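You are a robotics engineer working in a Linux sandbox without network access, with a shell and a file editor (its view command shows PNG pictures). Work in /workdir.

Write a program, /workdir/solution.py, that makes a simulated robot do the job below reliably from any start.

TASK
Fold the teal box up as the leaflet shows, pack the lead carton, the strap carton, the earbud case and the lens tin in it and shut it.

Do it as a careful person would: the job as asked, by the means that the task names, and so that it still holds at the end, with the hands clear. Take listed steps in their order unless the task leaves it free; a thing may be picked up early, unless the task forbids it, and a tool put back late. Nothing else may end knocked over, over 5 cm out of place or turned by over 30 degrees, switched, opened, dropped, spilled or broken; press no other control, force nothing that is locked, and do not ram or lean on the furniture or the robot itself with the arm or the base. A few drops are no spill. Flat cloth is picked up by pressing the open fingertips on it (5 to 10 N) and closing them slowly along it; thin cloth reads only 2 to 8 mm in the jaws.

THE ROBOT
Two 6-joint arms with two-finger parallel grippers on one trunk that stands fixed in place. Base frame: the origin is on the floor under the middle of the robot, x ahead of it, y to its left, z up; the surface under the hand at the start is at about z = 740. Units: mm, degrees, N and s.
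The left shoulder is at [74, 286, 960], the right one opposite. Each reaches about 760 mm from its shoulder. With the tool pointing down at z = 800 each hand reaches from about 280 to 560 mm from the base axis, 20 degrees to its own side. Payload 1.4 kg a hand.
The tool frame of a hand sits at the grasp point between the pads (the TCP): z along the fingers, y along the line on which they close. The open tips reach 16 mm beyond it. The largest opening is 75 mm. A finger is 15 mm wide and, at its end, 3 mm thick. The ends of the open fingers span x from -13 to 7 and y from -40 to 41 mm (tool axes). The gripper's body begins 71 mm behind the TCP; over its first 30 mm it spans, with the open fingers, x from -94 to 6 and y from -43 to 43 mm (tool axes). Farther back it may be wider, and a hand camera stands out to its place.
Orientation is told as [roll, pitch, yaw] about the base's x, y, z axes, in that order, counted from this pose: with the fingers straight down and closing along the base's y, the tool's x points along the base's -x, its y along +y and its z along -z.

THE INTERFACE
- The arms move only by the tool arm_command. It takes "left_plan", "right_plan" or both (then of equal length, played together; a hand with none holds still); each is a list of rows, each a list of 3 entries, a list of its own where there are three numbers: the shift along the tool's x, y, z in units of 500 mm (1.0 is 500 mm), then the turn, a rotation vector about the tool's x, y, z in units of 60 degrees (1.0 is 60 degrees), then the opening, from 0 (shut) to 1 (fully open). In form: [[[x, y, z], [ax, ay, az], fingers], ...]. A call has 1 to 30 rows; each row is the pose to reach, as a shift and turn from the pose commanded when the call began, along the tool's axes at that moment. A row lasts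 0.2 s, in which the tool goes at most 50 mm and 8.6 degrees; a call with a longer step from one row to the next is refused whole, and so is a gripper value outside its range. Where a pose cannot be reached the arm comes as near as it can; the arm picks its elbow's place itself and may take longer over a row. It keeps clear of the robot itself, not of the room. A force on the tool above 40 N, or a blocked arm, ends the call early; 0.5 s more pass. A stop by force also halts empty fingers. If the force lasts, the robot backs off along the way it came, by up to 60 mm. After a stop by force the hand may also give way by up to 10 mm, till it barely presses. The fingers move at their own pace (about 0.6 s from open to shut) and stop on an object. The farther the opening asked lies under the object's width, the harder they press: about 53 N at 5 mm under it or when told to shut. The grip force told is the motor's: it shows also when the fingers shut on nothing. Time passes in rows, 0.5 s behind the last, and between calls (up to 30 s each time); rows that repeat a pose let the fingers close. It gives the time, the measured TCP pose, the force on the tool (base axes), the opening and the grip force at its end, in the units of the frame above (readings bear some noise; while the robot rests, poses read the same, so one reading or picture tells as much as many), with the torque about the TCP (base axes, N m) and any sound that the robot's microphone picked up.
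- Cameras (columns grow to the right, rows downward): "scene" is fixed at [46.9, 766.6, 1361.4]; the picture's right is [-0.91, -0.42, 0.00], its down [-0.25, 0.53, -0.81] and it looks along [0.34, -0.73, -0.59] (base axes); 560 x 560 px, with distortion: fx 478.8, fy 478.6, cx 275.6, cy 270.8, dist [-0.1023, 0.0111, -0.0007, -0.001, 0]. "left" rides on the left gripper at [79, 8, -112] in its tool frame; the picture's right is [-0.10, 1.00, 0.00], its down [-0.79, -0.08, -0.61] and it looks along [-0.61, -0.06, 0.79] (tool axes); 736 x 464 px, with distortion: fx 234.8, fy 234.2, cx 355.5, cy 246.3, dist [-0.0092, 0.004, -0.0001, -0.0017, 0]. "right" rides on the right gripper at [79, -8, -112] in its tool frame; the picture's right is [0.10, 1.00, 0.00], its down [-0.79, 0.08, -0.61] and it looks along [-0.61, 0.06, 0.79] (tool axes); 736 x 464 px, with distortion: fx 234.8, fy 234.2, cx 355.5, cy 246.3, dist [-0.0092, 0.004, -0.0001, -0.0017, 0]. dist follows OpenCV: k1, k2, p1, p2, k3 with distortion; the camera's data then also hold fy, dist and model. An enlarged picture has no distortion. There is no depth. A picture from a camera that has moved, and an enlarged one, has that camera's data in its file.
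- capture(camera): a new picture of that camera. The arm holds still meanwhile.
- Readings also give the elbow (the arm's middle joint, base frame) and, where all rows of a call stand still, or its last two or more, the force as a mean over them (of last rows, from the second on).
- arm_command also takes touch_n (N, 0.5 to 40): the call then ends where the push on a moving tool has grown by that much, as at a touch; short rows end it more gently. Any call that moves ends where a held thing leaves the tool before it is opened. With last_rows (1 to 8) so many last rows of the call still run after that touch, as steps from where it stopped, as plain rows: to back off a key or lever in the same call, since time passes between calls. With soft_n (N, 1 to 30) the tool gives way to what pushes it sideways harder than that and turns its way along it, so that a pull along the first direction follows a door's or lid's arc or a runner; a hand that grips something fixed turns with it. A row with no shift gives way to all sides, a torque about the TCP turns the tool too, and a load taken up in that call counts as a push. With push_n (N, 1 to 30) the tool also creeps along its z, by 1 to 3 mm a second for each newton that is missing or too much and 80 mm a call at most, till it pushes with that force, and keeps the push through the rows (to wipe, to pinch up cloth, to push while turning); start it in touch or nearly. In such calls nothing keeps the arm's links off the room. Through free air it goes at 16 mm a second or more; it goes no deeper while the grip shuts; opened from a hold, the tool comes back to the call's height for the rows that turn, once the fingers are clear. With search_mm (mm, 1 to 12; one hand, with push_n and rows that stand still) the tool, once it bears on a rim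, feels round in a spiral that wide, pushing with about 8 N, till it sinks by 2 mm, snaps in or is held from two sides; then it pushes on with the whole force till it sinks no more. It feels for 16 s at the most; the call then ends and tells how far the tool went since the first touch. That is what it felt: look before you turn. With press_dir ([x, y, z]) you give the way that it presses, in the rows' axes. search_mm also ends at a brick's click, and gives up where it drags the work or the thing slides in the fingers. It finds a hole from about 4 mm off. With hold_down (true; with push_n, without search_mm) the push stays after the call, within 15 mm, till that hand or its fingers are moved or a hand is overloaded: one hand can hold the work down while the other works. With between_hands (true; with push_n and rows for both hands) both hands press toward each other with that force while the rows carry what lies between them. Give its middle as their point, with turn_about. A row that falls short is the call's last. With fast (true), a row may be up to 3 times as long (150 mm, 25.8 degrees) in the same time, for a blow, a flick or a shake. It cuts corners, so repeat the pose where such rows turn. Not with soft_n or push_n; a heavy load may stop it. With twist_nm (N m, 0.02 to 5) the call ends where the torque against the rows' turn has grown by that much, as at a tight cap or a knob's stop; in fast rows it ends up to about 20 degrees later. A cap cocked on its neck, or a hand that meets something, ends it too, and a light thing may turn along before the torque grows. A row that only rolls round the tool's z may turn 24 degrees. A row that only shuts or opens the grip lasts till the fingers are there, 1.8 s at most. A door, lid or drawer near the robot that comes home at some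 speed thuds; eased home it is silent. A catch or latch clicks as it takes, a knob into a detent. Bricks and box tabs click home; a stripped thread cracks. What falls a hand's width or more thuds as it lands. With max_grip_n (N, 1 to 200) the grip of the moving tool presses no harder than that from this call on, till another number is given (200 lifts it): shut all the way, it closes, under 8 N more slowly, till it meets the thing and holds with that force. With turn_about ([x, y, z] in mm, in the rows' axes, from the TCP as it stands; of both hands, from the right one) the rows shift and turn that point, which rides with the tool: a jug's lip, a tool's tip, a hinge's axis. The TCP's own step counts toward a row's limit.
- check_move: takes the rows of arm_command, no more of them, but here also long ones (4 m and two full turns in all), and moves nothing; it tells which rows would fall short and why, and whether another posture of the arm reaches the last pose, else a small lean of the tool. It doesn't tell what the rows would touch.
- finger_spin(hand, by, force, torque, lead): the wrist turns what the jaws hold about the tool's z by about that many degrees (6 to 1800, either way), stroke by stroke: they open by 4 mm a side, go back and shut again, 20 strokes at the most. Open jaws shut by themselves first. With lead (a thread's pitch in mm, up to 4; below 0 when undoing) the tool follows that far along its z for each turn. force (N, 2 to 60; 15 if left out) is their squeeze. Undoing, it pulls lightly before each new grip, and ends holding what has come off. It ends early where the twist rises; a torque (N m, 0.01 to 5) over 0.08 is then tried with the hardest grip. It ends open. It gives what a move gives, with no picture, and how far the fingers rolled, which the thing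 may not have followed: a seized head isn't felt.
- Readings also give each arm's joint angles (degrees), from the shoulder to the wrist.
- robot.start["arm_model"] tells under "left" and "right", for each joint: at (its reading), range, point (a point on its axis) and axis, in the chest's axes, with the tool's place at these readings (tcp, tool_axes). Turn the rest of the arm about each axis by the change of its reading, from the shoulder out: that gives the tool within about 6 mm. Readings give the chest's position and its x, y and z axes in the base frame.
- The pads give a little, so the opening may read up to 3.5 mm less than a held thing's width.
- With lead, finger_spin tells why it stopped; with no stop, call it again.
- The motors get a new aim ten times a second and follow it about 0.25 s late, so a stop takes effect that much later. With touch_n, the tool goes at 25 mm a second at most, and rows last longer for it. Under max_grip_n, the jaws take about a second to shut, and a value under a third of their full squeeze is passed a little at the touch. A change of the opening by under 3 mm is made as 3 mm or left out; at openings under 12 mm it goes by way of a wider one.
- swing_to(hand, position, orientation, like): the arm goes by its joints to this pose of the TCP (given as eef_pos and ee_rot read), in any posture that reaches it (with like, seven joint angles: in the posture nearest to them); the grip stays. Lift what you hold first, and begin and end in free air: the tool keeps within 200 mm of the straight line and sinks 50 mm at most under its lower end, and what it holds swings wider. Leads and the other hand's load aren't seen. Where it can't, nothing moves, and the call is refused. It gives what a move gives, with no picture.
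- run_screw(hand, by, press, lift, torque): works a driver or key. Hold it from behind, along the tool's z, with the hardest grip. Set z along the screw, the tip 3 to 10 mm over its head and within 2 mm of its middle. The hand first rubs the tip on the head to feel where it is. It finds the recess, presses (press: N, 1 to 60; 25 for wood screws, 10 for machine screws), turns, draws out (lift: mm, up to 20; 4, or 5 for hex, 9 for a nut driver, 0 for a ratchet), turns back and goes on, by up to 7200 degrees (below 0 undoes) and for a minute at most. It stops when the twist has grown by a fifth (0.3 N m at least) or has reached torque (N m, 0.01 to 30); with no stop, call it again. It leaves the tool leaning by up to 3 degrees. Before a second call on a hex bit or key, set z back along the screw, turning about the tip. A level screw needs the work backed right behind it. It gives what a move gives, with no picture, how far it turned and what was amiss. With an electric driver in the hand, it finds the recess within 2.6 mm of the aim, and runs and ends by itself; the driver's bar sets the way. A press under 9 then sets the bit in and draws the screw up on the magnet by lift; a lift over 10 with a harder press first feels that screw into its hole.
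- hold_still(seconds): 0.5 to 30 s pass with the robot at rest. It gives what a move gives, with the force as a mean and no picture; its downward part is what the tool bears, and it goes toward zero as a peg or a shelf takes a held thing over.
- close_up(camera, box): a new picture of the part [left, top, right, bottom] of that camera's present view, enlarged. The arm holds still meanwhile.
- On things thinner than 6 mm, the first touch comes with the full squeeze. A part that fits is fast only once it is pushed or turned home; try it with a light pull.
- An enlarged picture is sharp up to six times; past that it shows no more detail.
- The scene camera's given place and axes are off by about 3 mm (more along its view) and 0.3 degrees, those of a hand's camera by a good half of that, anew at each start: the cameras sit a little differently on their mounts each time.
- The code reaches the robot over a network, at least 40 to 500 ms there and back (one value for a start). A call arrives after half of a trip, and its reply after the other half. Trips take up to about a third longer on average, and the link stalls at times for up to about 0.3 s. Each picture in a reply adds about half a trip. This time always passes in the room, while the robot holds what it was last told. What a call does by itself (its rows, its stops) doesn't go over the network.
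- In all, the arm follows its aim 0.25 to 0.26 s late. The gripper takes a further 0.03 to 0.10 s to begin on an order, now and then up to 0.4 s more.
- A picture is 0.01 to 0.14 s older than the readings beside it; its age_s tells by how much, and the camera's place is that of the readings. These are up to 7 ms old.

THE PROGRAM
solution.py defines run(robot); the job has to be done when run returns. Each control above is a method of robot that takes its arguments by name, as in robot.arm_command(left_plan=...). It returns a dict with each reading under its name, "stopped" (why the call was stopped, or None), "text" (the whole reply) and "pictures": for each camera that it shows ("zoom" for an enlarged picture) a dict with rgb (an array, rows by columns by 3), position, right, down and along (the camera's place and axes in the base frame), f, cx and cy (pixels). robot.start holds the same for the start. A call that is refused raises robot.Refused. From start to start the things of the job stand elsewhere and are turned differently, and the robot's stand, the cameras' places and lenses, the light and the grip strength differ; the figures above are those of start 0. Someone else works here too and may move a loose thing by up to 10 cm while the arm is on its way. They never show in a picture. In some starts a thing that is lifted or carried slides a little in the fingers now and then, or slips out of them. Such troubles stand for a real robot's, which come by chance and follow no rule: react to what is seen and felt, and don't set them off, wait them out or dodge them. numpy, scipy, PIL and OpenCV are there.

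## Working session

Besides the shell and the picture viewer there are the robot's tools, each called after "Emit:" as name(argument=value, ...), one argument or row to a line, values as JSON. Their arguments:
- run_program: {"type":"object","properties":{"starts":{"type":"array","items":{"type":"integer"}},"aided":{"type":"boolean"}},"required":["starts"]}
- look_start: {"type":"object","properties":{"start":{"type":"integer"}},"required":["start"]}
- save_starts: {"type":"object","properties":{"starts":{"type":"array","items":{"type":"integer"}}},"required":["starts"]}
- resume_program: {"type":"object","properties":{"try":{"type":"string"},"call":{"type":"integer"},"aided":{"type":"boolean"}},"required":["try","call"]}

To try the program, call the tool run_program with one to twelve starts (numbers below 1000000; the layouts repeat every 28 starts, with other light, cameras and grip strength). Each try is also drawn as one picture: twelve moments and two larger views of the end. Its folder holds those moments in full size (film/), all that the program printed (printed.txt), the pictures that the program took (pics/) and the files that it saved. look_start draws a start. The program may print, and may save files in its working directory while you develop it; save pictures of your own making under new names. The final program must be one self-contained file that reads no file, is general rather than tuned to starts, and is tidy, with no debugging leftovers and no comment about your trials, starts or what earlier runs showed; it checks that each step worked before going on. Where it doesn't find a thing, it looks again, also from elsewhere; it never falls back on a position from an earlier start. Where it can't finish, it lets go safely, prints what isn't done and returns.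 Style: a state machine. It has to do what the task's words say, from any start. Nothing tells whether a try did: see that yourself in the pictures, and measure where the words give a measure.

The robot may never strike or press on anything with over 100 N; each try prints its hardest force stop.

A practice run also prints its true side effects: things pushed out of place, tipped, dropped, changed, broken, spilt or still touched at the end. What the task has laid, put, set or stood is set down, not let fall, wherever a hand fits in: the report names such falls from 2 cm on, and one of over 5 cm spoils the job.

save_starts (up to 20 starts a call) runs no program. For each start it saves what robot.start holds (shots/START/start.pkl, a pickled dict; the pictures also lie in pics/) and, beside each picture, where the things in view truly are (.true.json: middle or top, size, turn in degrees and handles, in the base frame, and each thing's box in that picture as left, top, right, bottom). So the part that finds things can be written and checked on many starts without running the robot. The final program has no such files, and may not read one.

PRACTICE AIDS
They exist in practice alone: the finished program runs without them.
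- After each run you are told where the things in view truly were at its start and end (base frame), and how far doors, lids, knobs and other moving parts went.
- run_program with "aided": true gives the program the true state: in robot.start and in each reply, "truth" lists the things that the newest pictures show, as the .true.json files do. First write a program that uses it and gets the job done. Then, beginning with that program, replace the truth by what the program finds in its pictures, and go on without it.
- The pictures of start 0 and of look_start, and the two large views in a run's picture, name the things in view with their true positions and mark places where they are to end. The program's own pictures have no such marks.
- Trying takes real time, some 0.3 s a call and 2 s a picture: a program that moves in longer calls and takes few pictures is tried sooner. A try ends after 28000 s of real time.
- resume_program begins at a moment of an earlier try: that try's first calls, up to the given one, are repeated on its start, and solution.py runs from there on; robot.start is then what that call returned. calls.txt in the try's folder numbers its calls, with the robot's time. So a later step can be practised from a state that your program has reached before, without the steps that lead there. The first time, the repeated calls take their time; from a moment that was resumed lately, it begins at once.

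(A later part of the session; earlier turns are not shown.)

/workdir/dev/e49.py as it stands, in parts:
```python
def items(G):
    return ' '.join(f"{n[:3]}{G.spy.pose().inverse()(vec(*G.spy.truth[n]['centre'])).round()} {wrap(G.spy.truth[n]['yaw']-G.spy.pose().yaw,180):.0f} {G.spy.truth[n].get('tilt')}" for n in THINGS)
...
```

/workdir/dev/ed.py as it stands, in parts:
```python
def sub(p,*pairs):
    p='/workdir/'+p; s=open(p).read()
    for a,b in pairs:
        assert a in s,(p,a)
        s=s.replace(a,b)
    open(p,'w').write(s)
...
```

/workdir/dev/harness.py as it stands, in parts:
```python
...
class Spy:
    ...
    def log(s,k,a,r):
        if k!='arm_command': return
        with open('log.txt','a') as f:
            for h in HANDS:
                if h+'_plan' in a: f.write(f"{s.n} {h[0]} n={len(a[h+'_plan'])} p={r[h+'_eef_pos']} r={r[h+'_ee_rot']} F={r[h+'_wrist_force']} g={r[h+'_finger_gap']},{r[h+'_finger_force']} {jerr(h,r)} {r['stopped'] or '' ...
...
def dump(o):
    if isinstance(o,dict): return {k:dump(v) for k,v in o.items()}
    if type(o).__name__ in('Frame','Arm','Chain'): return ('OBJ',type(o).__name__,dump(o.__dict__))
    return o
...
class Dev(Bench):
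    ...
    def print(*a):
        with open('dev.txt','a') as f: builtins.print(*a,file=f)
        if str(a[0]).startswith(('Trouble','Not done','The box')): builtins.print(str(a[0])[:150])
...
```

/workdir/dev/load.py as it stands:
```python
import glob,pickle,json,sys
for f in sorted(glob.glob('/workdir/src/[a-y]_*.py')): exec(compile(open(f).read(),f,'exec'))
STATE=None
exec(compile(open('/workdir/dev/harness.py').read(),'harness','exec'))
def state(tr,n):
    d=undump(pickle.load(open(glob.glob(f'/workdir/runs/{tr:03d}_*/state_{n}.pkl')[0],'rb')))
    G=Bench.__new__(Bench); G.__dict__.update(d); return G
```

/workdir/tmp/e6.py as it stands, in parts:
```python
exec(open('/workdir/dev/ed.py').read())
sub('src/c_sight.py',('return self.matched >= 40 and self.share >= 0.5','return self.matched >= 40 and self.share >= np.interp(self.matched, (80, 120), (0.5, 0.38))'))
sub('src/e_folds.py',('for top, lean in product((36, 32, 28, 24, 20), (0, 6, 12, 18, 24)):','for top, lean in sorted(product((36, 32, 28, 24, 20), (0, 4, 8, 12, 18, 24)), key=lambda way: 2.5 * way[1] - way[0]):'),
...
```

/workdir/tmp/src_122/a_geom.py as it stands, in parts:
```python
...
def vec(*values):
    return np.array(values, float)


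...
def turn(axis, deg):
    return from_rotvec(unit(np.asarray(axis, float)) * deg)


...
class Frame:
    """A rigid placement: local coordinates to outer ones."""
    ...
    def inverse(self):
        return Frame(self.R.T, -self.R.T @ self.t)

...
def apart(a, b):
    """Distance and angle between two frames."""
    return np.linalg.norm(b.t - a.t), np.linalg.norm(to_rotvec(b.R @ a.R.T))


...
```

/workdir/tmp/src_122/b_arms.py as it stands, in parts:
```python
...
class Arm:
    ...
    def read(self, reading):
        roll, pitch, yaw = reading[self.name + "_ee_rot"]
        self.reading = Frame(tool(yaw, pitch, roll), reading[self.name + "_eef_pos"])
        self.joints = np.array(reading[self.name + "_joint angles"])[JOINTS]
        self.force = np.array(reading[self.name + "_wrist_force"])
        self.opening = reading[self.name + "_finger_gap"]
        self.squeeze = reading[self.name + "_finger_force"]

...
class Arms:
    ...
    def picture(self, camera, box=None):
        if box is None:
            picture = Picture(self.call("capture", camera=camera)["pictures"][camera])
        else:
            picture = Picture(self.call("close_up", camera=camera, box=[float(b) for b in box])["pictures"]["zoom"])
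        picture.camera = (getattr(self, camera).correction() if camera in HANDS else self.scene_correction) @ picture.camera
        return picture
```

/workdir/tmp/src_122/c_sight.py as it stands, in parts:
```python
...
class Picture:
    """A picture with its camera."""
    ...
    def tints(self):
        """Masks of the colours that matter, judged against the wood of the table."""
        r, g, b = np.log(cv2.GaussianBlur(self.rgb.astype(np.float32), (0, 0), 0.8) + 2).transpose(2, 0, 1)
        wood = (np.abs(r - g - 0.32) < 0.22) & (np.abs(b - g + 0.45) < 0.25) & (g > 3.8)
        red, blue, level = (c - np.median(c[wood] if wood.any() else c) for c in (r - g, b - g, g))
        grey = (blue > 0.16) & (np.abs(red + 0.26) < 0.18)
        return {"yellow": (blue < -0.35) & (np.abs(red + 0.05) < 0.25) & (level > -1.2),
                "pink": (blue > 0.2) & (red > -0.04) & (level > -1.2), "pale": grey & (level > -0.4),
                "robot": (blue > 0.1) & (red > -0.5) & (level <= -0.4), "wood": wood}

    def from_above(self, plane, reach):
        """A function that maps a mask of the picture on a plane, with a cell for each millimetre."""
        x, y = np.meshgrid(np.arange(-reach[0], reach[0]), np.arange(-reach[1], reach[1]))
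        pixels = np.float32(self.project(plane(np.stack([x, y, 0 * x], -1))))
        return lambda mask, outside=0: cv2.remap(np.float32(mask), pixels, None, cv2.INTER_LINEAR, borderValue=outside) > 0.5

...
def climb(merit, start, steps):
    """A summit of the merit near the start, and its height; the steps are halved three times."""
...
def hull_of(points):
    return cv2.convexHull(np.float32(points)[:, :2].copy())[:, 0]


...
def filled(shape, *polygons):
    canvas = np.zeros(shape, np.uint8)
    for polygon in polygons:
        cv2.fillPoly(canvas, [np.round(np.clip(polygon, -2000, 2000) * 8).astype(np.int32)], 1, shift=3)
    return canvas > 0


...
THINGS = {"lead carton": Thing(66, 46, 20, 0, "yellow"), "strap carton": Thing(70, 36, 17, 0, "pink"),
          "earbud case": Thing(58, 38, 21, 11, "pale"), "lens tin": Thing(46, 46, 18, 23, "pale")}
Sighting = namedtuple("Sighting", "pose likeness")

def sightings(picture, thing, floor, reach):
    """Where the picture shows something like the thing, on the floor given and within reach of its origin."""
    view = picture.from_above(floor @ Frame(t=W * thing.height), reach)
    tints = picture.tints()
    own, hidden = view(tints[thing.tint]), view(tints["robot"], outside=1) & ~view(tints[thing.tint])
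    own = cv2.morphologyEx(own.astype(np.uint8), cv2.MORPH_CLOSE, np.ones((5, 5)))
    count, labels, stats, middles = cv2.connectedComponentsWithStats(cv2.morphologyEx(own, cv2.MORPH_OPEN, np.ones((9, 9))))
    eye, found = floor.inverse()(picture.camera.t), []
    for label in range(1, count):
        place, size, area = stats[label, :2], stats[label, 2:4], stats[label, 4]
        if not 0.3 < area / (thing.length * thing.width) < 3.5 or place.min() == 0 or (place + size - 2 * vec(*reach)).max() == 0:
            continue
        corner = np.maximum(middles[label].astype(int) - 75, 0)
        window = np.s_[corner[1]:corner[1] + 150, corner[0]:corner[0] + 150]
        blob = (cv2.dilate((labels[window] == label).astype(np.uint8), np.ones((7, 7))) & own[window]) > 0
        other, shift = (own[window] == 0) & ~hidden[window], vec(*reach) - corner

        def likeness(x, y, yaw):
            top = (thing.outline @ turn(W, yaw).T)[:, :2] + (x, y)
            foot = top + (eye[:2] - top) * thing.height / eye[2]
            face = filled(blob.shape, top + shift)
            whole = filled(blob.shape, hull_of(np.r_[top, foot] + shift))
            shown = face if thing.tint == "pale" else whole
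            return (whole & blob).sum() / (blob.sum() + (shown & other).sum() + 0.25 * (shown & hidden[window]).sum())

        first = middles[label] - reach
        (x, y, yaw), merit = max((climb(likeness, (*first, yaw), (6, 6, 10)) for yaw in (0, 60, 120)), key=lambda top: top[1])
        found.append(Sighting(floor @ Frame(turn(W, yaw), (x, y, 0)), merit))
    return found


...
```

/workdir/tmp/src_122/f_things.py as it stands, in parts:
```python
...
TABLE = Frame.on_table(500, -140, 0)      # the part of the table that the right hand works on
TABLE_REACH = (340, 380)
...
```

```bash
cd /workdir && ls dev | tr '\n' ' '; grep -l "recognise\|sightings" dev/*.py; cat dev/harness.py; cat dev/mk.py; cat dev/ed.py; ls shots/0 shots/0/pics 2>/dev/null
```

```text
bench_looks.py cal1.py cal2.py cal3.py dry.py dryall.sh e1.py e10.py e11.py e12.py e13.py e14.py e15.py e16.py e17.py e18.py e19.py e2.py e20.py e21.py e22.py e23.py e24.py e25.py e26.py e27.py e28.py e29.py e3.py e30.py e31.py e32.py e33.py e34.py e35.py e36.py e37.py e38.py e39.py e4.py e40.py e41.py e42.py e43.py e44.py e45.py e46.py e47.py e48.py e49.py e5.py e50.py e51.py e52.py e53.py e54.py e55.py e56.py e57.py e58.py e59.py e6.py e60.py e61.py e7.py e8.py e9.py ed.py ev.py fit0.py fits.py full.py harness.py l.sh lib0.py lib1.py lid0.py load.py mk.py model0.py o.py out.py p1.py p2.py p3.py p4.py part.py pics.py rect.py sheet.py sum.py t1.py t10.py t11.py t12.py t13.py t14.py t15.py t16.py t17.py t18.py t19.py t2.py t20.py t21.py t22.py t23.py t24.py t25.py t3.py t30.py t31.py t32.py t33.py t34.py t35.py t36.py t37.py t38.py t39.py t4.py t40.py t41.py t42.py t43.py t44.py t45.py t46.py t47.py t48.py t49.py t5.py t50.py t51.py t52.py t53.py t54.py t57.py t58.py t6.py t60.py t61.py t62.py t63.py t64.py t65.py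 t7.py t70.py t8.py t9.py top.py tops.py v.py dev/t35.py
dev/t49.py
import pickle,io
np.set_printoptions(precision=1,suppress=True,linewidth=160)
TN={'front':'front wall','top':'wall top','inner':'inner wall','back':'back wall','flap':'lid flap','left wing':'left lid wing','right wing':'right lid wing'}
def tname(n): return 'teal box '+TN.get(n,n)
def short(n): return ''.join(w[0] for w in n.split()).upper() if ' ' in n else n
def fmt(a,lim=1.5): return ' '.join(f'{short(k)}={v:.0f}' for k,v in a.items() if abs(v)>lim)
def jerr(h,r):
    try: a=getattr(DEV,h); q=np.array(r[h+'_joint angles'])[JOINTS]; return f'q={q.round().astype(int)} e={q-a.aim}'
    except NameError: return ''
class Spy:
    """counts calls and keeps the truth"""
    def __init__(s,robot,n=0):
        s.robot=robot; s.start=robot.start; s.Refused=robot.Refused; s.n=n; s.truth={}; s.last=robot.start; s.clock=0; s.note(robot.start)
    def note(s,r):
        if r.get('truth'):
            s.fresh={t['name']:t for t in r['truth']}; s.truth.update(s.fresh)
    def __getattr__(s,k):
        def f(**a):
            r=getattr(s.robot,k)(**a); s.n+=1; s.last=r; s.clock=r.get('clock',s.clock); s.note(r); s.log(k,a,r); return r
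        return f
    def log(s,k,a,r):
        if k!='arm_command': return
        with open('log.txt','a') as f:
            for h in HANDS:
                if h+'_plan' in a: f.write(f"{s.n} {h[0]} n={len(a[h+'_plan'])} p={r[h+'_eef_pos']} r={r[h+'_ee_rot']} F={r[h+'_wrist_force']} g={r[h+'_finger_gap']},{r[h+'_finger_force']} {jerr(h,r)} {r['stopped'] or ''} {[l for l in r['text'].splitlines() if 'sound' in l or 'heard' in l] or ''}\n")
    def angles(s): return {n:s.truth.get(tname(n),{}).get('now',0.) for n in HINGES}
    def seen(s): return {n:s.fresh[tname(n)]['now'] for n in HINGES if tname(n) in s.fresh}
    def pose(s):
        b=s.truth['teal box']; return Frame.on_table(*b['centre'][:2],b['yaw'])
def dump(o):
    if isinstance(o,dict): return {k:dump(v) for k,v in o.items()}
    if type(o).__name__ in('Frame','Arm','Chain'): return ('OBJ',type(o).__name__,dump(o.__dict__))
    return o
def undump(o):
    if isinstance(o,dict): return {k:undump(v) for k,v in o.items()}
    if isinstance(o,tuple) and len(o)==3 and isinstance(o[0],str) and o[0]=='OBJ':
        c=globals()[o[1]]; x=c.__new__(c); x.__dict__.update(undump(o[2])); return x
    return o
def draw(picture,pose,angles,name=None):
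    im=cv2.resize(((picture.rgb[...,::-1]/255.)**.8*255).astype(np.uint8),None,fx=2,fy=2,interpolation=cv2.INTER_CUBIC)
    rim=visible_rim(picture,panel_frames(pose,angles)); o=find_edges(picture,rim,2)
    for p,d in zip(rim.pixels,o): cv2.circle(im,tuple(np.round((p*2+.5)*8).astype(int)),12,(0,255,255) if abs(d)<1.2 else (0,0,255),-1,cv2.LINE_AA,3)
    if name: cv2.imwrite(name,im)
    return im
def note(*a): print('    ',*[np.round(x,1) if not isinstance(x,str) else x for x in a])
class Dev(Bench):
    def __init__(s,robot):
        if STATE:
            d=undump(pickle.loads(STATE)); spy=Spy(robot,d.pop('n')); spy.truth={**d.pop('truth'),**spy.truth}
            s.arms=Arms.__new__(Arms); s.arms.robot=spy; s.__dict__.update(d); s.arms.left,s.arms.right=s.left,s.right; s.left.chain.low[2]=s.right.chain.low[2]=30; s.arms.clicks=d.get('clicks',0); s.arms.scene_correction=d['scene_correction']; s.__dict__.setdefault('pinches',0); s.left.__dict__.setdefault('astray',False); s.right.__dict__.setdefault('astray',False); s.__dict__.setdefault('things',{}); s.__dict__.setdefault('packed',set()); s.__dict__.setdefault('edge',195); s.scene=Picture(dict(s.scene,rgb=np.zeros((560,560,3),np.uint8))); s.scene.camera=s.arms.scene_correction@s.scene.camera
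        else:
            spy=Spy(robot); Bench.__init__(s,spy); 
        s.spy=spy; global DEV; DEV=s
    def mark(s,name=''):
        d={k:v for k,v in s.__dict__.items() if k not in('spy','arms')}; d['scene']={k:v for k,v in s.scene.data.items() if k!='rgb'}
        pickle.dump(dump(dict(d,n=s.spy.n,truth=s.spy.truth,clicks=s.arms.clicks,scene_correction=s.arms.scene_correction,state=name)),open(f'state_{s.spy.n}.pkl','wb')); print(f'== {name} [{s.spy.n}] t={s.spy.clock:.0f}')
    def tell(s):
        b=s.spy.truth.get('teal box')
        return f"{fmt({k:v for k,v in s.spy.seen().items() if k in SHOWN},-1 if len(SHOWN)<6 else 1.5)} {np.array(b['centre']).astype(int)} {b['yaw']} {b.get('tilt') or ''}" if b else ''
    def look(s,arm,ranges={},**k):
        global measure_box
        real=measure_box; box={}
        def spy(P,*a):
            f=real(P,*a); box['f']=f; draw(P,f.pose,f.angles,f'fit_{s.spy.n:03d}.jpg')
            pickle.dump(dump(dict(data=P.data,camera=P.camera,pose=a[0],angles=a[1],ranges=a[2],truth=s.spy.angles(),fresh=s.spy.seen())),open(f'look_{s.spy.n:03d}.pkl','wb')); return f
        measure_box=spy
        try: return Bench.look(s,arm,ranges,**k)
        finally:
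            measure_box=real; f=box.get('f')
            if f and (ranges or VERBOSE or f.share<.55): print(f'[{s.spy.n}] {arm.name[0]} {f.matched} {f.share:.2f}',fmt({n:f.angles[n] for n in ranges},-1),'| true',fmt({k:v for k,v in s.spy.seen().items() if k in ranges},-1) if f.share>=.55 else s.tell())
    def locate(s,ranges={}):
        global measure_box
        real=measure_box; box={}
        def spy(P,*a):
            f=real(P,*a); box['f']=f; draw(P,f.pose,f.angles,f'fit_{s.spy.n:03d}.jpg')
            pickle.dump(dump(dict(data=P.data,camera=P.camera,pose=a[0],angles=a[1],ranges=a[2],truth=s.spy.angles(),fresh=s.spy.seen())),open(f'look_{s.spy.n:03d}.pkl','wb')); return f
        measure_box=spy
        s.expected=dict(s.angles)
        try: return Bench.locate(s,ranges)
        finally:
            measure_box=real; f=box.get('f')
            if f and s.spy.truth:
                T=s.spy.pose(); e=(s.arms.scene_correction.inverse()(s.box.t)-T.t)[:2]; ey=wrap(s.box.yaw-T.yaw); wrong={k:v-f.angles[k] for k,v in s.spy.seen().items() if k in ranges}
                print(f'[{s.spy.n}] S {f.share:.2f}',s.box.t[:2].astype(int),round(s.box.yaw),'err',e.round(),round(ey),fmt({n:f.angles[n] for n in ranges},-1),'| off',fmt(wrong,7))
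    def examine(s,ranges,views):
        global measure_box
        real=measure_box
        def spy(P,*a):
            f=real(P,*a)
            if P.width>700 and P.height<500:
                draw(P,f.pose,f.angles,f'fit_{s.spy.n:03d}.jpg')
                pickle.dump(dump(dict(data=P.data,camera=P.camera,pose=a[0],angles=a[1],ranges=a[2],truth=s.spy.angles(),fresh=s.spy.seen())),open(f'view_{s.spy.n:03d}.pkl','wb'))
                T=s.spy.angles(); print(f'[{s.spy.n}] V {f.matched} {f.share:.2f}',' '.join(f"{short(n)}={f.angles[n]:.0f}/{T[n]:.0f}{'' if n in s.spy.seen() else '?'}" for n in list(ranges)+['top']*('front' in ranges)),'| off',fmt({k:v-f.angles[k] for k,v in s.spy.seen().items() if k not in ranges},6))
            return f
        measure_box=spy
        try: return Bench.examine(s,ranges,views)
        finally: measure_box=real
    def peek(s,say='',arm=None):
        s.arms.picture((arm or s.left).name); print(f'[{s.spy.n}]',say,s.tell())
    def zoom(s,say='',p=(0,0,30),size=380):
        P=s.scene; q=s.box(vec(*p)); c=P.project(q[None])[0]
        h=max(47,size/2*P.focal[0]/P.camera.inverse()(q)[2]); c=np.clip(c,h,560-h)
        s.arms.picture('scene',[c[0]-h,c[1]-h,c[0]+h,c[1]+h]); print(f'[{s.spy.n}]',say,s.tell())
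    def stepwise(s,on=True):
        real=Bench.move
        def move(arm,*way,**o):
            for at in way: real(s,arm,at,**o); s.show(arm)
        s.move=move if on else real.__get__(s)
    def show(s,arm,say=''):
        a,b=arm.tip_in(s.box),arm.aim_in(s.box)
        print(f'   {say} {arm.name[0]} tip',a.t,'err',a.t-b.t,'F',s.box.R.T@arm.force,'gap',arm.opening)
VERBOSE=False; SHOWN=HINGES
_init=Picture.__init__
def _keep(s,data): _init(s,data); s.data=data
Picture.__init__=_keep
def quiet():
    global print
    import builtins
    def print(*a):
        with open('dev.txt','a') as f: builtins.print(*a,file=f)
        if str(a[0]).startswith(('Trouble','Not done','The box')): builtins.print(str(a[0])[:150])
def full(robot,first='find the box',last=None):
    quiet()
    G=Dev(robot)
    if STATE: first=first or G.state
    def wrap_(name,st):
        def act(b): b.mark(name); st.action(b)
        return st._replace(action=act)
    for k in STATES: STATES[k]=wrap_(k,STATES[k])
    while last and list(STATES)[-1]!=last: STATES.popitem()
    carry_out(G,first); G.mark('end'); return G
def traced(G,fname,every=1,cam=None,zoom=None):
    """run the moves inside the named function piecewise, with the truth"""
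    real=globals()[fname]
    def f(*a,**k):
        def move(arm,*way,**o):
            for i in range(0,len(way),every):
                Bench.move(G,arm,*way[i:i+every],**o); t,b=arm.tip_in(G.box),arm.aim_in(G.box)
                if zoom:
                    P=G.scene; q=G.box(vec(*zoom[0])); c=P.project(q[None])[0]; h=max(47,zoom[1]/2*P.focal[0]/P.camera.inverse()(q)[2]); c=np.clip(c,h,560-h); G.arms.picture('scene',[c[0]-h,c[1]-h,c[0]+h,c[1]+h])
                else: G.arms.picture(cam or arm.name)
                print(G.spy.n,G.tell(),'tip',t.t.round(),'e',(t.t-b.t).round(),'F',(G.box.R.T@arm.force).round(),'g',arm.opening)
        G.move=move
        try: return real(*a,**k)
        finally: del G.move
    globals()[fname]=f
import sys,glob
st=None
if len(sys.argv)>2:
    t,s=sys.argv[2].split(':')
    st=open(f'runs/{int(t):03d}_start{s}/state_{sys.argv[3]}.pkl','rb').read()
src='\n\n\n'.join(open(f).read().strip('\n') for f in sorted(glob.glob('src/[a-y]_*.py')))+f'\nSTATE={st!r}\n'+open('dev/harness.py').read()+open(f'dev/{sys.argv[1]}.py').read()
open('solution.py','w').write(src)
def sub(p,*pairs):
    p='/workdir/'+p; s=open(p).read()
    for a,b in pairs:
        assert a in s,(p,a)
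        s=s.replace(a,b)
    open(p,'w').write(s)
def cut(p,a,b,new):
    p='/workdir/'+p; s=open(p).read(); i=s.index(a); j=s.index(b,i+1) if b else len(s)
    open(p,'w').write(s[:i]+new+s[j:])
shots/0:
pics
start.pkl

shots/0/pics:
000_left.json
000_left.png
000_left.true.json
000_right.json
000_right.png
000_right.true.json
000_scene.json
000_scene.png
000_scene.true.json
```

```bash
cd /workdir && cat > dev/t71.py <<'EOF'
"""recognise on the survey pictures of runs; saves results under a tag"""
exec(open('/workdir/dev/load.py').read())
import json,sys,os
note=lambda *a:None
def pic(p):
    j=json.load(open(p[:-4]+'.json')); j['rgb']=cv2.imread(p)[...,::-1].copy()
    return Picture(j)
out={}
part=int(sys.argv[2])
for d in sorted(glob.glob('/workdir/runs/1[12]?_start*'))[part::2]:
    fs=sorted(glob.glob(d+'/pics/*_zoom.png'),key=lambda f:int(os.path.basename(f).split('_')[0]))
    keys=Counter()
    js={f:json.load(open(f[:-4]+'.json')) for f in fs}
    for f in fs: keys[(js[f]['f'],js[f]['cx'],js[f]['cy'])]+=1
    if not keys: continue
    key,n=keys.most_common(1)[0]
    if n<5: continue
    own=[f for f in fs if (js[f]['f'],js[f]['cx'],js[f]['cy'])==key]
    for f in own[:3]+own[6:7]+own[-4:-3]:
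        P=pic(f)
        seen=sorted(((s.likeness,name,s.pose) for name in THINGS for s in sightings(P,THINGS[name],TABLE,TABLE_REACH)),key=lambda e:-e[0])
        found={}
        for l,name,pose in seen:
            if l>.5 and name not in found and all(apart(pose,o[1])[0]>25 for o in found.values()): found[name]=(l,pose)
        out[f]={n:(l,*p.t[:2],p.yaw) for n,(l,p) in found.items()}
pickle.dump(out,open(f'/workdir/tmp/rec_{sys.argv[1]}_{part}.pkl','wb')); print(len(out))
EOF
export OMP_NUM_THREADS=1; (time python3 dev/t71.py old 0) & (python3 dev/t71.py old 1); wait
```

```text
68
68
real	0m51.104s
user	0m44.663s
sys	0m5.302s
```

```bash
cd /workdir && python3 - <<'EOF'
exec(open('/workdir/dev/ed.py').read())
sub('src/c_sight.py',
('''"robot": (blue > 0.1) & (red > -0.5) & (level <= -0.4), "wood": wood}''',
 '''"robot": (blue > 0.1) & (red > -0.5) & (level <= -0.4), "wood": wood, "glare": level > 0.3}'''),
('''def sightings(picture, thing, floor, reach):
    """Where the picture shows something like the thing, on the floor given and within reach of its origin."""
    view = picture.from_above(floor @ Frame(t=W * thing.height), reach)
    tints = picture.tints()
    own, hidden = view(tints[thing.tint]), view(tints["robot"], outside=1) & ~view(tints[thing.tint])
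    own = cv2.morphologyEx(own.astype(np.uint8), cv2.MORPH_CLOSE, np.ones((5, 5)))
    count, labels, stats, middles = cv2.connectedComponentsWithStats(cv2.morphologyEx(own, cv2.MORPH_OPEN, np.ones((9, 9))))
    eye, found = floor.inverse()(picture.camera.t), []
    for label in range(1, count):
        place, size, area = stats[label, :2], stats[label, 2:4], stats[label, 4]
        if not 0.3 < area / (thing.length * thing.width) < 3.5 or place.min() == 0 or (place + size - 2 * vec(*reach)).max() == 0:
            continue
        corner = np.maximum(middles[label].astype(int) - 75, 0)
        window = np.s_[corner[1]:corner[1] + 150, corner[0]:corner[0] + 150]
        blob = (cv2.dilate((labels[window] == label).astype(np.uint8), np.ones((7, 7))) & own[window]) > 0
        other, shift = (own[window] == 0) & ~hidden[window], vec(*reach) - corner

        def likeness(x, y, yaw):
            top = (thing.outline @ turn(W, yaw).T)[:, :2] + (x, y)
            foot = top + (eye[:2] - top) * thing.height / eye[2]
            face = filled(blob.shape, top + shift)
            whole = filled(blob.shape, hull_of(np.r_[top, foot] + shift))
            shown = face if thing.tint == "pale" else whole
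            return (whole & blob).sum() / (blob.sum() + (shown & other).sum() + 0.25 * (shown & hidden[window]).sum())

        first = middles[label] - reach
        (x, y, yaw), merit = max((climb(likeness, (*first, yaw), (6, 6, 10)) for yaw in (0, 60, 120)), key=lambda top: top[1])
        found.append(Sighting(floor @ Frame(turn(W, yaw), (x, y, 0)), merit))
    return found
''',
'''def patches(own, tinted, thing):
    """The patches of a map that have about the thing's size and some of its tint, each with a window around it."""
    count, labels, stats, middles = cv2.connectedComponentsWithStats(cv2.morphologyEx(own, cv2.MORPH_OPEN, np.ones((9, 9))))
    for label in range(1, count):
        place, size, area = stats[label, :2], stats[label, 2:4], stats[label, 4]
        inside = place.min() > 0 and (place + size < own.shape[::-1]).all()
        if inside and 0.3 < area / (thing.length * thing.width) < 3.5 and tinted[labels == label].mean() > 0.15:
            corner = np.maximum(middles[label].astype(int) - 75, 0)
            window = np.s_[corner[1]:corner[1] + 150, corner[0]:corner[0] + 150]
            yield (cv2.dilate(np.uint8(labels[window] == label), np.ones((7, 7))) & own[window]) > 0, window, corner, middles[label]


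def sightings(picture, thing, floor, reach):
    """Where the picture shows something like the thing, on the floor given and within reach of its origin."""
    view = picture.from_above(floor @ Frame(t=W * thing.height), reach)
    tints, eye = picture.tints(), floor.inverse()(picture.camera.t)
    tinted = view(tints[thing.tint])
    hidden = view(tints["robot"], outside=1) & ~tinted
    for mask in [tinted] if thing.tint == "pale" else [tinted, tinted | view(tints["glare"])]:
        own = cv2.morphologyEx(np.uint8(mask), cv2.MORPH_CLOSE, np.ones((5, 5)))
        for blob, window, corner, middle in patches(own, tinted, thing):
            other, shift = (own[window] == 0) & ~hidden[window], vec(*reach) - corner

            def likeness(x, y, yaw):
                top = (thing.outline @ turn(W, yaw).T)[:, :2] + (x, y)
                foot = top + (eye[:2] - top) * thing.height / eye[2]
                face = filled(blob.shape, top + shift)
                whole = filled(blob.shape, hull_of(np.r_[top, foot] + shift))
                shown = face if thing.tint == "pale" else whole
                return (whole & blob).sum() / (blob.sum() + (shown & other).sum() + 0.25 * (shown & hidden[window]).sum())

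            (x, y, yaw), merit = max((climb(likeness, (*(middle - reach), yaw), (6, 6, 10)) for yaw in (0, 60, 120)),
                                     key=lambda top: top[1])
            yield Sighting(floor @ Frame(turn(W, yaw), (x, y, 0)), merit)
'''))
EOF
export OMP_NUM_THREADS=1; (time python3 dev/t71.py new 0) & (python3 dev/t71.py new 1); wait
cat > dev/t72.py <<'EOF'
import pickle,numpy as np,sys
def L(t): return {**pickle.load(open(f'/workdir/tmp/rec_{t}_0.pkl','rb')),**pickle.load(open(f'/workdir/tmp/rec_{t}_1.pkl','rb'))}
a,b=L(sys.argv[1]),L(sys.argv[2])
for f in sorted(a):
    for n in ('lead carton','strap carton','earbud case','lens tin'):
        x,y=a[f].get(n),b[f].get(n)
        if (x is None)!=(y is None) or (x and (abs(x[0]-y[0])>.03 or np.hypot(x[1]-y[1],x[2]-y[2])>2)):
            print(f[14:],n,x and np.round(x,2),y and np.round(y,2))
print('low')
for f in sorted(b):
    print(f[14:],{n[:4]:round(v[0],2) for n,v in b[f].items() if v[0]<.88},[n[:4] for n in ('lead carton','strap carton','earbud case','lens tin') if n not in b[f]]) if len(b[f])<4 or min(v[0] for v in b[f].values())<.88 else None
EOF
python3 dev/t72.py old new
```

```text
68
68
118_start25/pics/959_zoom.png lead carton [  0.54 475.3  -37.57   5.  ] [  0.91 476.21 -38.38   5.  ]
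119_start16/pics/608_zoom.png strap carton None [   0.6   315.49 -340.21   25.  ]
122_start20/pics/094_zoom.png strap carton [   0.54  305.26 -297.01    2.5 ] [   0.97  304.94 -296.12    0.  ]
122_start20/pics/1019_zoom.png strap carton [   0.54  305.37 -296.21    0.  ] [   0.98  304.93 -295.98    0.  ]
122_start20/pics/305_zoom.png strap carton None [   0.98  304.96 -296.09    0.  ]
122_start23/pics/715_zoom.png lead carton [  0.84 430.99 -62.65  -8.75] [  0.88 432.85 -62.83 -10.  ]
low
113_start13/pics/266_zoom.png {} ['lead', 'stra', 'earb', 'lens']
113_start13/pics/279_zoom.png {} ['lead', 'stra', 'earb', 'lens']
113_start13/pics/282_zoom.png {} ['lead', 'stra', 'earb', 'lens']
114_start4/pics/413_zoom.png {'earb': np.float64(0.85), 'lens': np.float64(0.56)} ['lead', 'stra']
114_start4/pics/415_zoom.png {'earb': np.float64(0.85), 'lens': np.float64(0.68)} ['lead', 'stra']
114_start4/pics/417_zoom.png {'earb': np.float64(0.85), 'lens': np.float64(0.58)} ['lead', 'stra']
114_start4/pics/425_zoom.png {'lens': np.float64(0.74)} ['lead', 'stra']
114_start4/pics/433_zoom.png {'earb': np.float64(0.85), 'lens': np.float64(0.53)} ['lead', 'stra']
118_start16/pics/1031_zoom.png {'earb': np.float64(0.73), 'lead': np.float64(0.72)} ['lens']
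118_start16/pics/170_zoom.png {'earb': np.float64(0.72)} ['lens']
118_start17/pics/867_zoom.png {'lens': np.float64(0.74)} []
118_start23/pics/853_zoom.png {} ['earb']
118_start7/pics/046_zoom.png {} ['lead']
118_start7/pics/076_zoom.png {} ['lead']
118_start7/pics/113_zoom.png {} ['lead']
118_start7/pics/324_zoom.png {} ['lead']
118_start7/pics/604_zoom.png {} ['lead']
119_start16/pics/604_zoom.png {'lens': np.float64(0.59)} ['lead', 'stra']
119_start16/pics/606_zoom.png {'earb': np.float64(0.73)} ['lead', 'stra']
119_start16/pics/608_zoom.png {'earb': np.float64(0.82), 'stra': np.float64(0.6)} ['lead']
122_start20/pics/1019_zoom.png {'lead': np.float64(0.75)} []
122_start23/pics/715_zoom.png {'lead': np.float64(0.88)} []
122_start6/pics/770_zoom.png {} ['lead']
122_start7/pics/046_zoom.png {} ['lead']
122_start7/pics/075_zoom.png {} ['lead']
122_start7/pics/112_zoom.png {} ['lead']
122_start7/pics/324_zoom.png {} ['lead']
122_start7/pics/914_zoom.png {} ['lead']
real	0m53.476s
user	0m47.776s
sys	0m5.082s
```

```bash
cd /workdir && python3 - <<'EOF'
import cv2,numpy as np
fs=['118_start16/pics/170','118_start17/pics/867','118_start23/pics/853','122_start7/pics/046','122_start6/pics/770','122_start7/pics/914']
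ims=[]
for f in fs:
    im=cv2.imread(f'runs/{f}_zoom.png'); im=cv2.resize(im,(520,520)); cv2.putText(im,f,(4,16),0,.55,(0,255,255),2); ims.append(im)
cv2.imwrite('tmp/a.png',np.vstack([np.hstack(ims[:3]),np.hstack(ims[3:])]))
EOF
```

```text
(no output)
```

View /workdir/tmp/a.png

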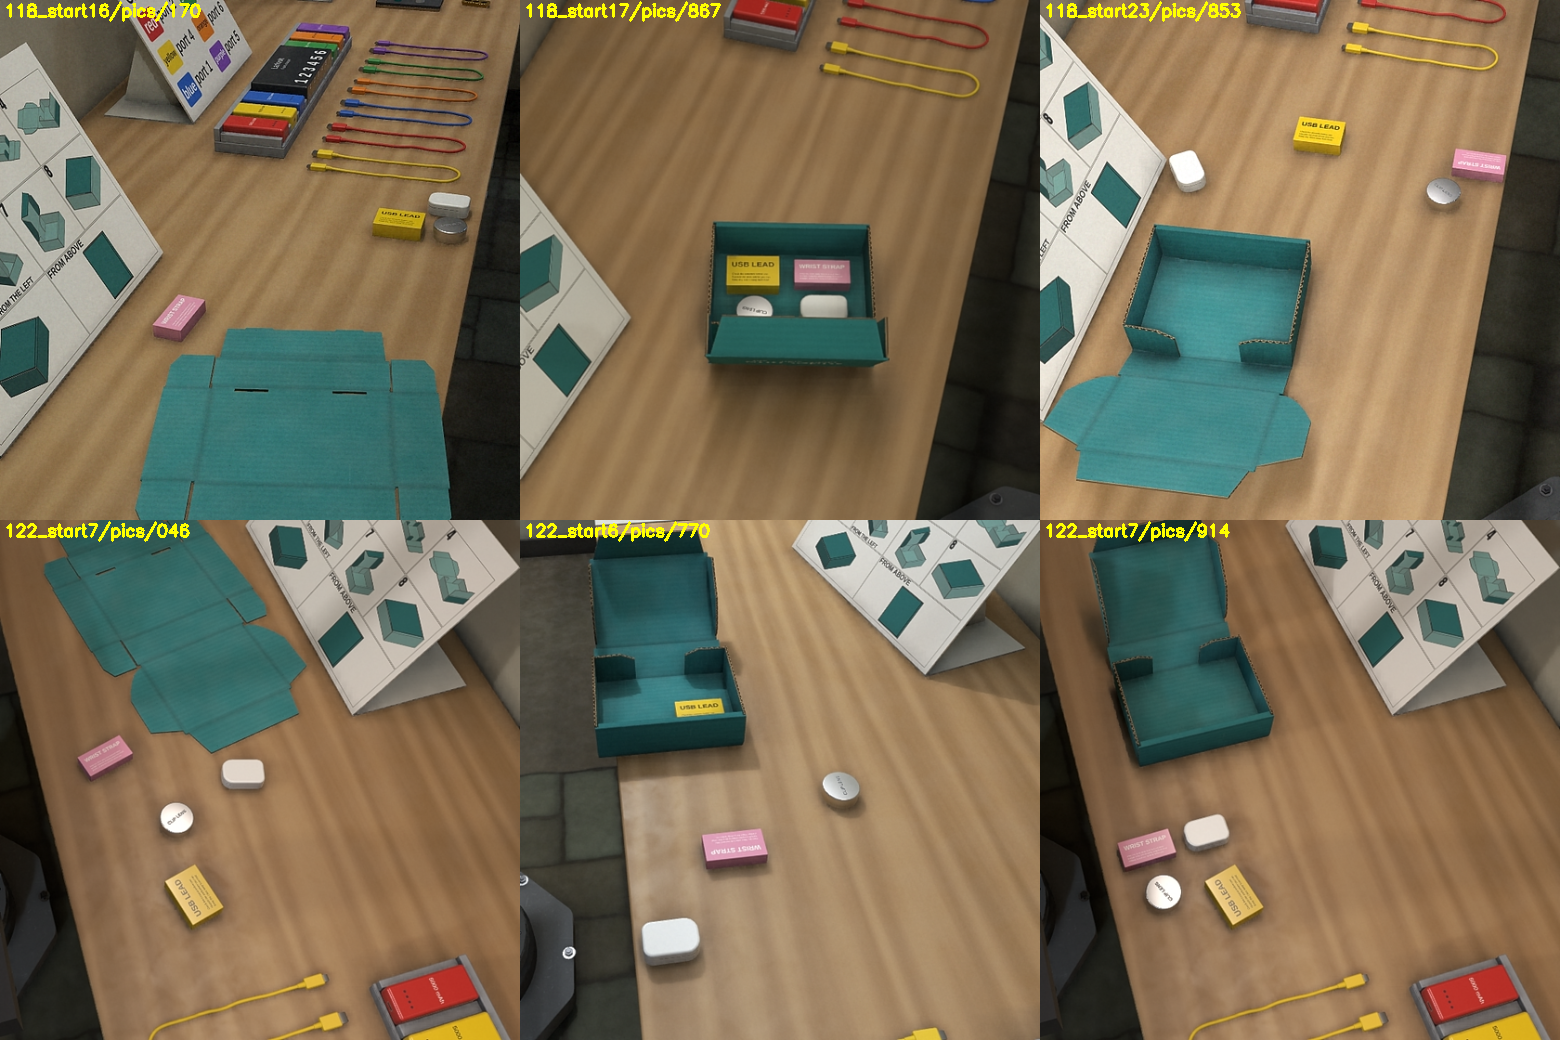

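```bash
cd /workdir && cat > dev/t70.py <<'EOF'
exec(open('/workdir/dev/load.py').read())
import json,sys
def pic(run,start,name):
    d=f'/workdir/runs/{run:03d}_start{start}/pics/{name}'
    j=json.load(open(d+'.json')); j['rgb']=cv2.imread(d+'.png')[...,::-1].copy()
    return Picture(j)
P=pic(122,7,'046_zoom')
r, g, b = np.log(cv2.GaussianBlur(P.rgb.astype(np.float32), (0, 0), 0.8) + 2).transpose(2, 0, 1)
wood = (np.abs(r - g - 0.32) < 0.22) & (np.abs(b - g + 0.45) < 0.25) & (g > 3.8)
red, blue, level = (c - np.median(c[wood]) for c in (r - g, b - g, g))
np.set_printoptions(precision=2,suppress=True,linewidth=200)
for nm,c in (('red',red),('blue',blue),('level',level)):
    print(nm); print(c[380:440:10,170:245:6])
for nm,c in (('red',red),('blue',blue),('level',level)): print(nm,np.percentile(c[wood],[.5,2,10,90,98,99.5]))
EOF
python3 dev/t70.py
```

```text
red
[[-0.04 -0.04 -0.04 -0.03 -0.09 -0.09 -0.09 -0.08 -0.02 -0.    0.01 -0.01 -0.02]
 [-0.04 -0.05 -0.13 -0.12 -0.11 -0.09 -0.09 -0.1  -0.09 -0.02 -0.02  0.    0.01]
 [-0.06 -0.06 -0.03 -0.12 -0.11 -0.12 -0.09 -0.09 -0.09 -0.09 -0.04 -0.03 -0.02]
 [-0.06 -0.06 -0.05 -0.03 -0.12 -0.11 -0.1  -0.09 -0.09 -0.09 -0.08 -0.06 -0.01]
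 [-0.03 -0.03 -0.04 -0.05 -0.03 -0.12 -0.12 -0.11 -0.09 -0.09 -0.09 -0.   -0.02]
 [-0.04 -0.04 -0.04 -0.03 -0.03 -0.05 -0.12 -0.1  -0.03  0.01 -0.02 -0.01 -0.02]]
blue
[[ 0.07  0.09  0.1   0.05 -0.13 -0.23 -0.28 -0.31 -0.05  0.05  0.04  0.07  0.07]
 [ 0.07  0.    0.    0.   -0.05 -0.2  -0.2  -0.21 -0.31 -0.13  0.08  0.04  0.03]
 [ 0.1   0.1  -0.9  -0.03 -0.06 -0.01 -0.2  -0.2  -0.22 -0.28 -0.21  0.1   0.07]
 [ 0.1   0.11  0.09 -0.84 -0.06 -0.09 -0.05 -0.21 -0.19 -0.25 -0.29 -0.26  0.07]
 [ 0.05  0.06  0.07  0.09 -0.77 -0.08 -0.05 -0.02 -0.21 -0.23 -0.3  -0.92  0.06]
 [ 0.05  0.06  0.07  0.06  0.07 -0.66 -0.09 -0.13 -0.59 -0.41  0.04  0.05  0.06]]
level
[[ 0.09  0.08 -0.02 -0.09  0.47  0.53  0.52  0.51 -0.09 -0.12 -0.09  0.04  0.1 ]
 [ 0.09 -0.    0.66  0.47  0.32  0.54  0.42  0.47  0.5  -0.06 -0.08 -0.07 -0.02]
 [ 0.16 -0.08 -0.4   0.64  0.53  0.33  0.54  0.43  0.41  0.49  0.06 -0.05  0.  ]
 [ 0.16  0.11 -0.2  -0.44  0.62  0.59  0.29  0.54  0.46  0.37  0.44  0.23 -0.08]
 [ 0.1   0.07  0.01 -0.17 -0.44  0.62  0.54  0.39  0.55  0.52  0.52 -0.1  -0.06]
 [ 0.12  0.13  0.09 -0.   -0.24 -0.37  0.62  0.59  0.07 -0.34 -0.33 -0.18  0.02]]
red [-0.12 -0.09 -0.04  0.02  0.03  0.04]
blue [-0.23 -0.08 -0.05  0.06  0.09  0.11]
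level [-0.69 -0.41 -0.23  0.16  0.24  0.52]
```

```bash
cd /workdir && python3 - <<'EOF'
exec(open('/workdir/dev/ed.py').read())
sub('src/c_sight.py',
('''        grey = (blue > 0.16) & (np.abs(red + 0.26) < 0.18)
        return {"yellow": (blue < -0.35) & (np.abs(red + 0.05) < 0.25) & (level > -1.2),''',
'''        grey, glare = (blue > 0.16) & (np.abs(red + 0.26) < 0.18), level > 0.3
        return {"yellow": (blue < np.where(glare, -0.15, -0.35)) & (np.abs(red + 0.05) < 0.25) & (level > -1.2),'''),
('''"wood": wood, "glare": level > 0.3}''','''"wood": wood, "glare": glare}'''))
EOF
export OMP_NUM_THREADS=1; (python3 dev/t71.py new2 0) & (python3 dev/t71.py new2 1); wait; python3 dev/t72.py new new2 | grep -v "11[349]_"
```

```text
68
68
118_start7/pics/046_zoom.png lead carton None [   0.93  398.5  -318.95  -77.5 ]
118_start7/pics/076_zoom.png lead carton None [   0.95  398.62 -319.74  -75.  ]
118_start7/pics/324_zoom.png lead carton None [   0.93  398.55 -319.    -77.5 ]
118_start7/pics/604_zoom.png lead carton None [   0.94  398.61 -319.77  -75.  ]
122_start7/pics/046_zoom.png lead carton None [   0.94  398.71 -318.9   -77.5 ]
122_start7/pics/075_zoom.png lead carton None [   0.94  398.74 -318.15  -76.25]
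122_start7/pics/112_zoom.png lead carton None [   0.94  398.72 -318.89  -77.5 ]
122_start7/pics/324_zoom.png lead carton None [   0.93  398.71 -318.94  -77.5 ]
122_start7/pics/914_zoom.png lead carton None [   0.94  398.78 -318.13  -76.25]
low
118_start16/pics/1031_zoom.png {'earb': np.float64(0.73), 'lead': np.float64(0.72)} ['lens']
118_start16/pics/170_zoom.png {'earb': np.float64(0.72)} ['lens']
118_start17/pics/867_zoom.png {'lens': np.float64(0.74)} []
118_start23/pics/853_zoom.png {} ['earb']
122_start20/pics/1019_zoom.png {'lead': np.float64(0.75)} []
122_start23/pics/715_zoom.png {'lead': np.float64(0.88)} []
122_start6/pics/770_zoom.png {} ['lead']
```

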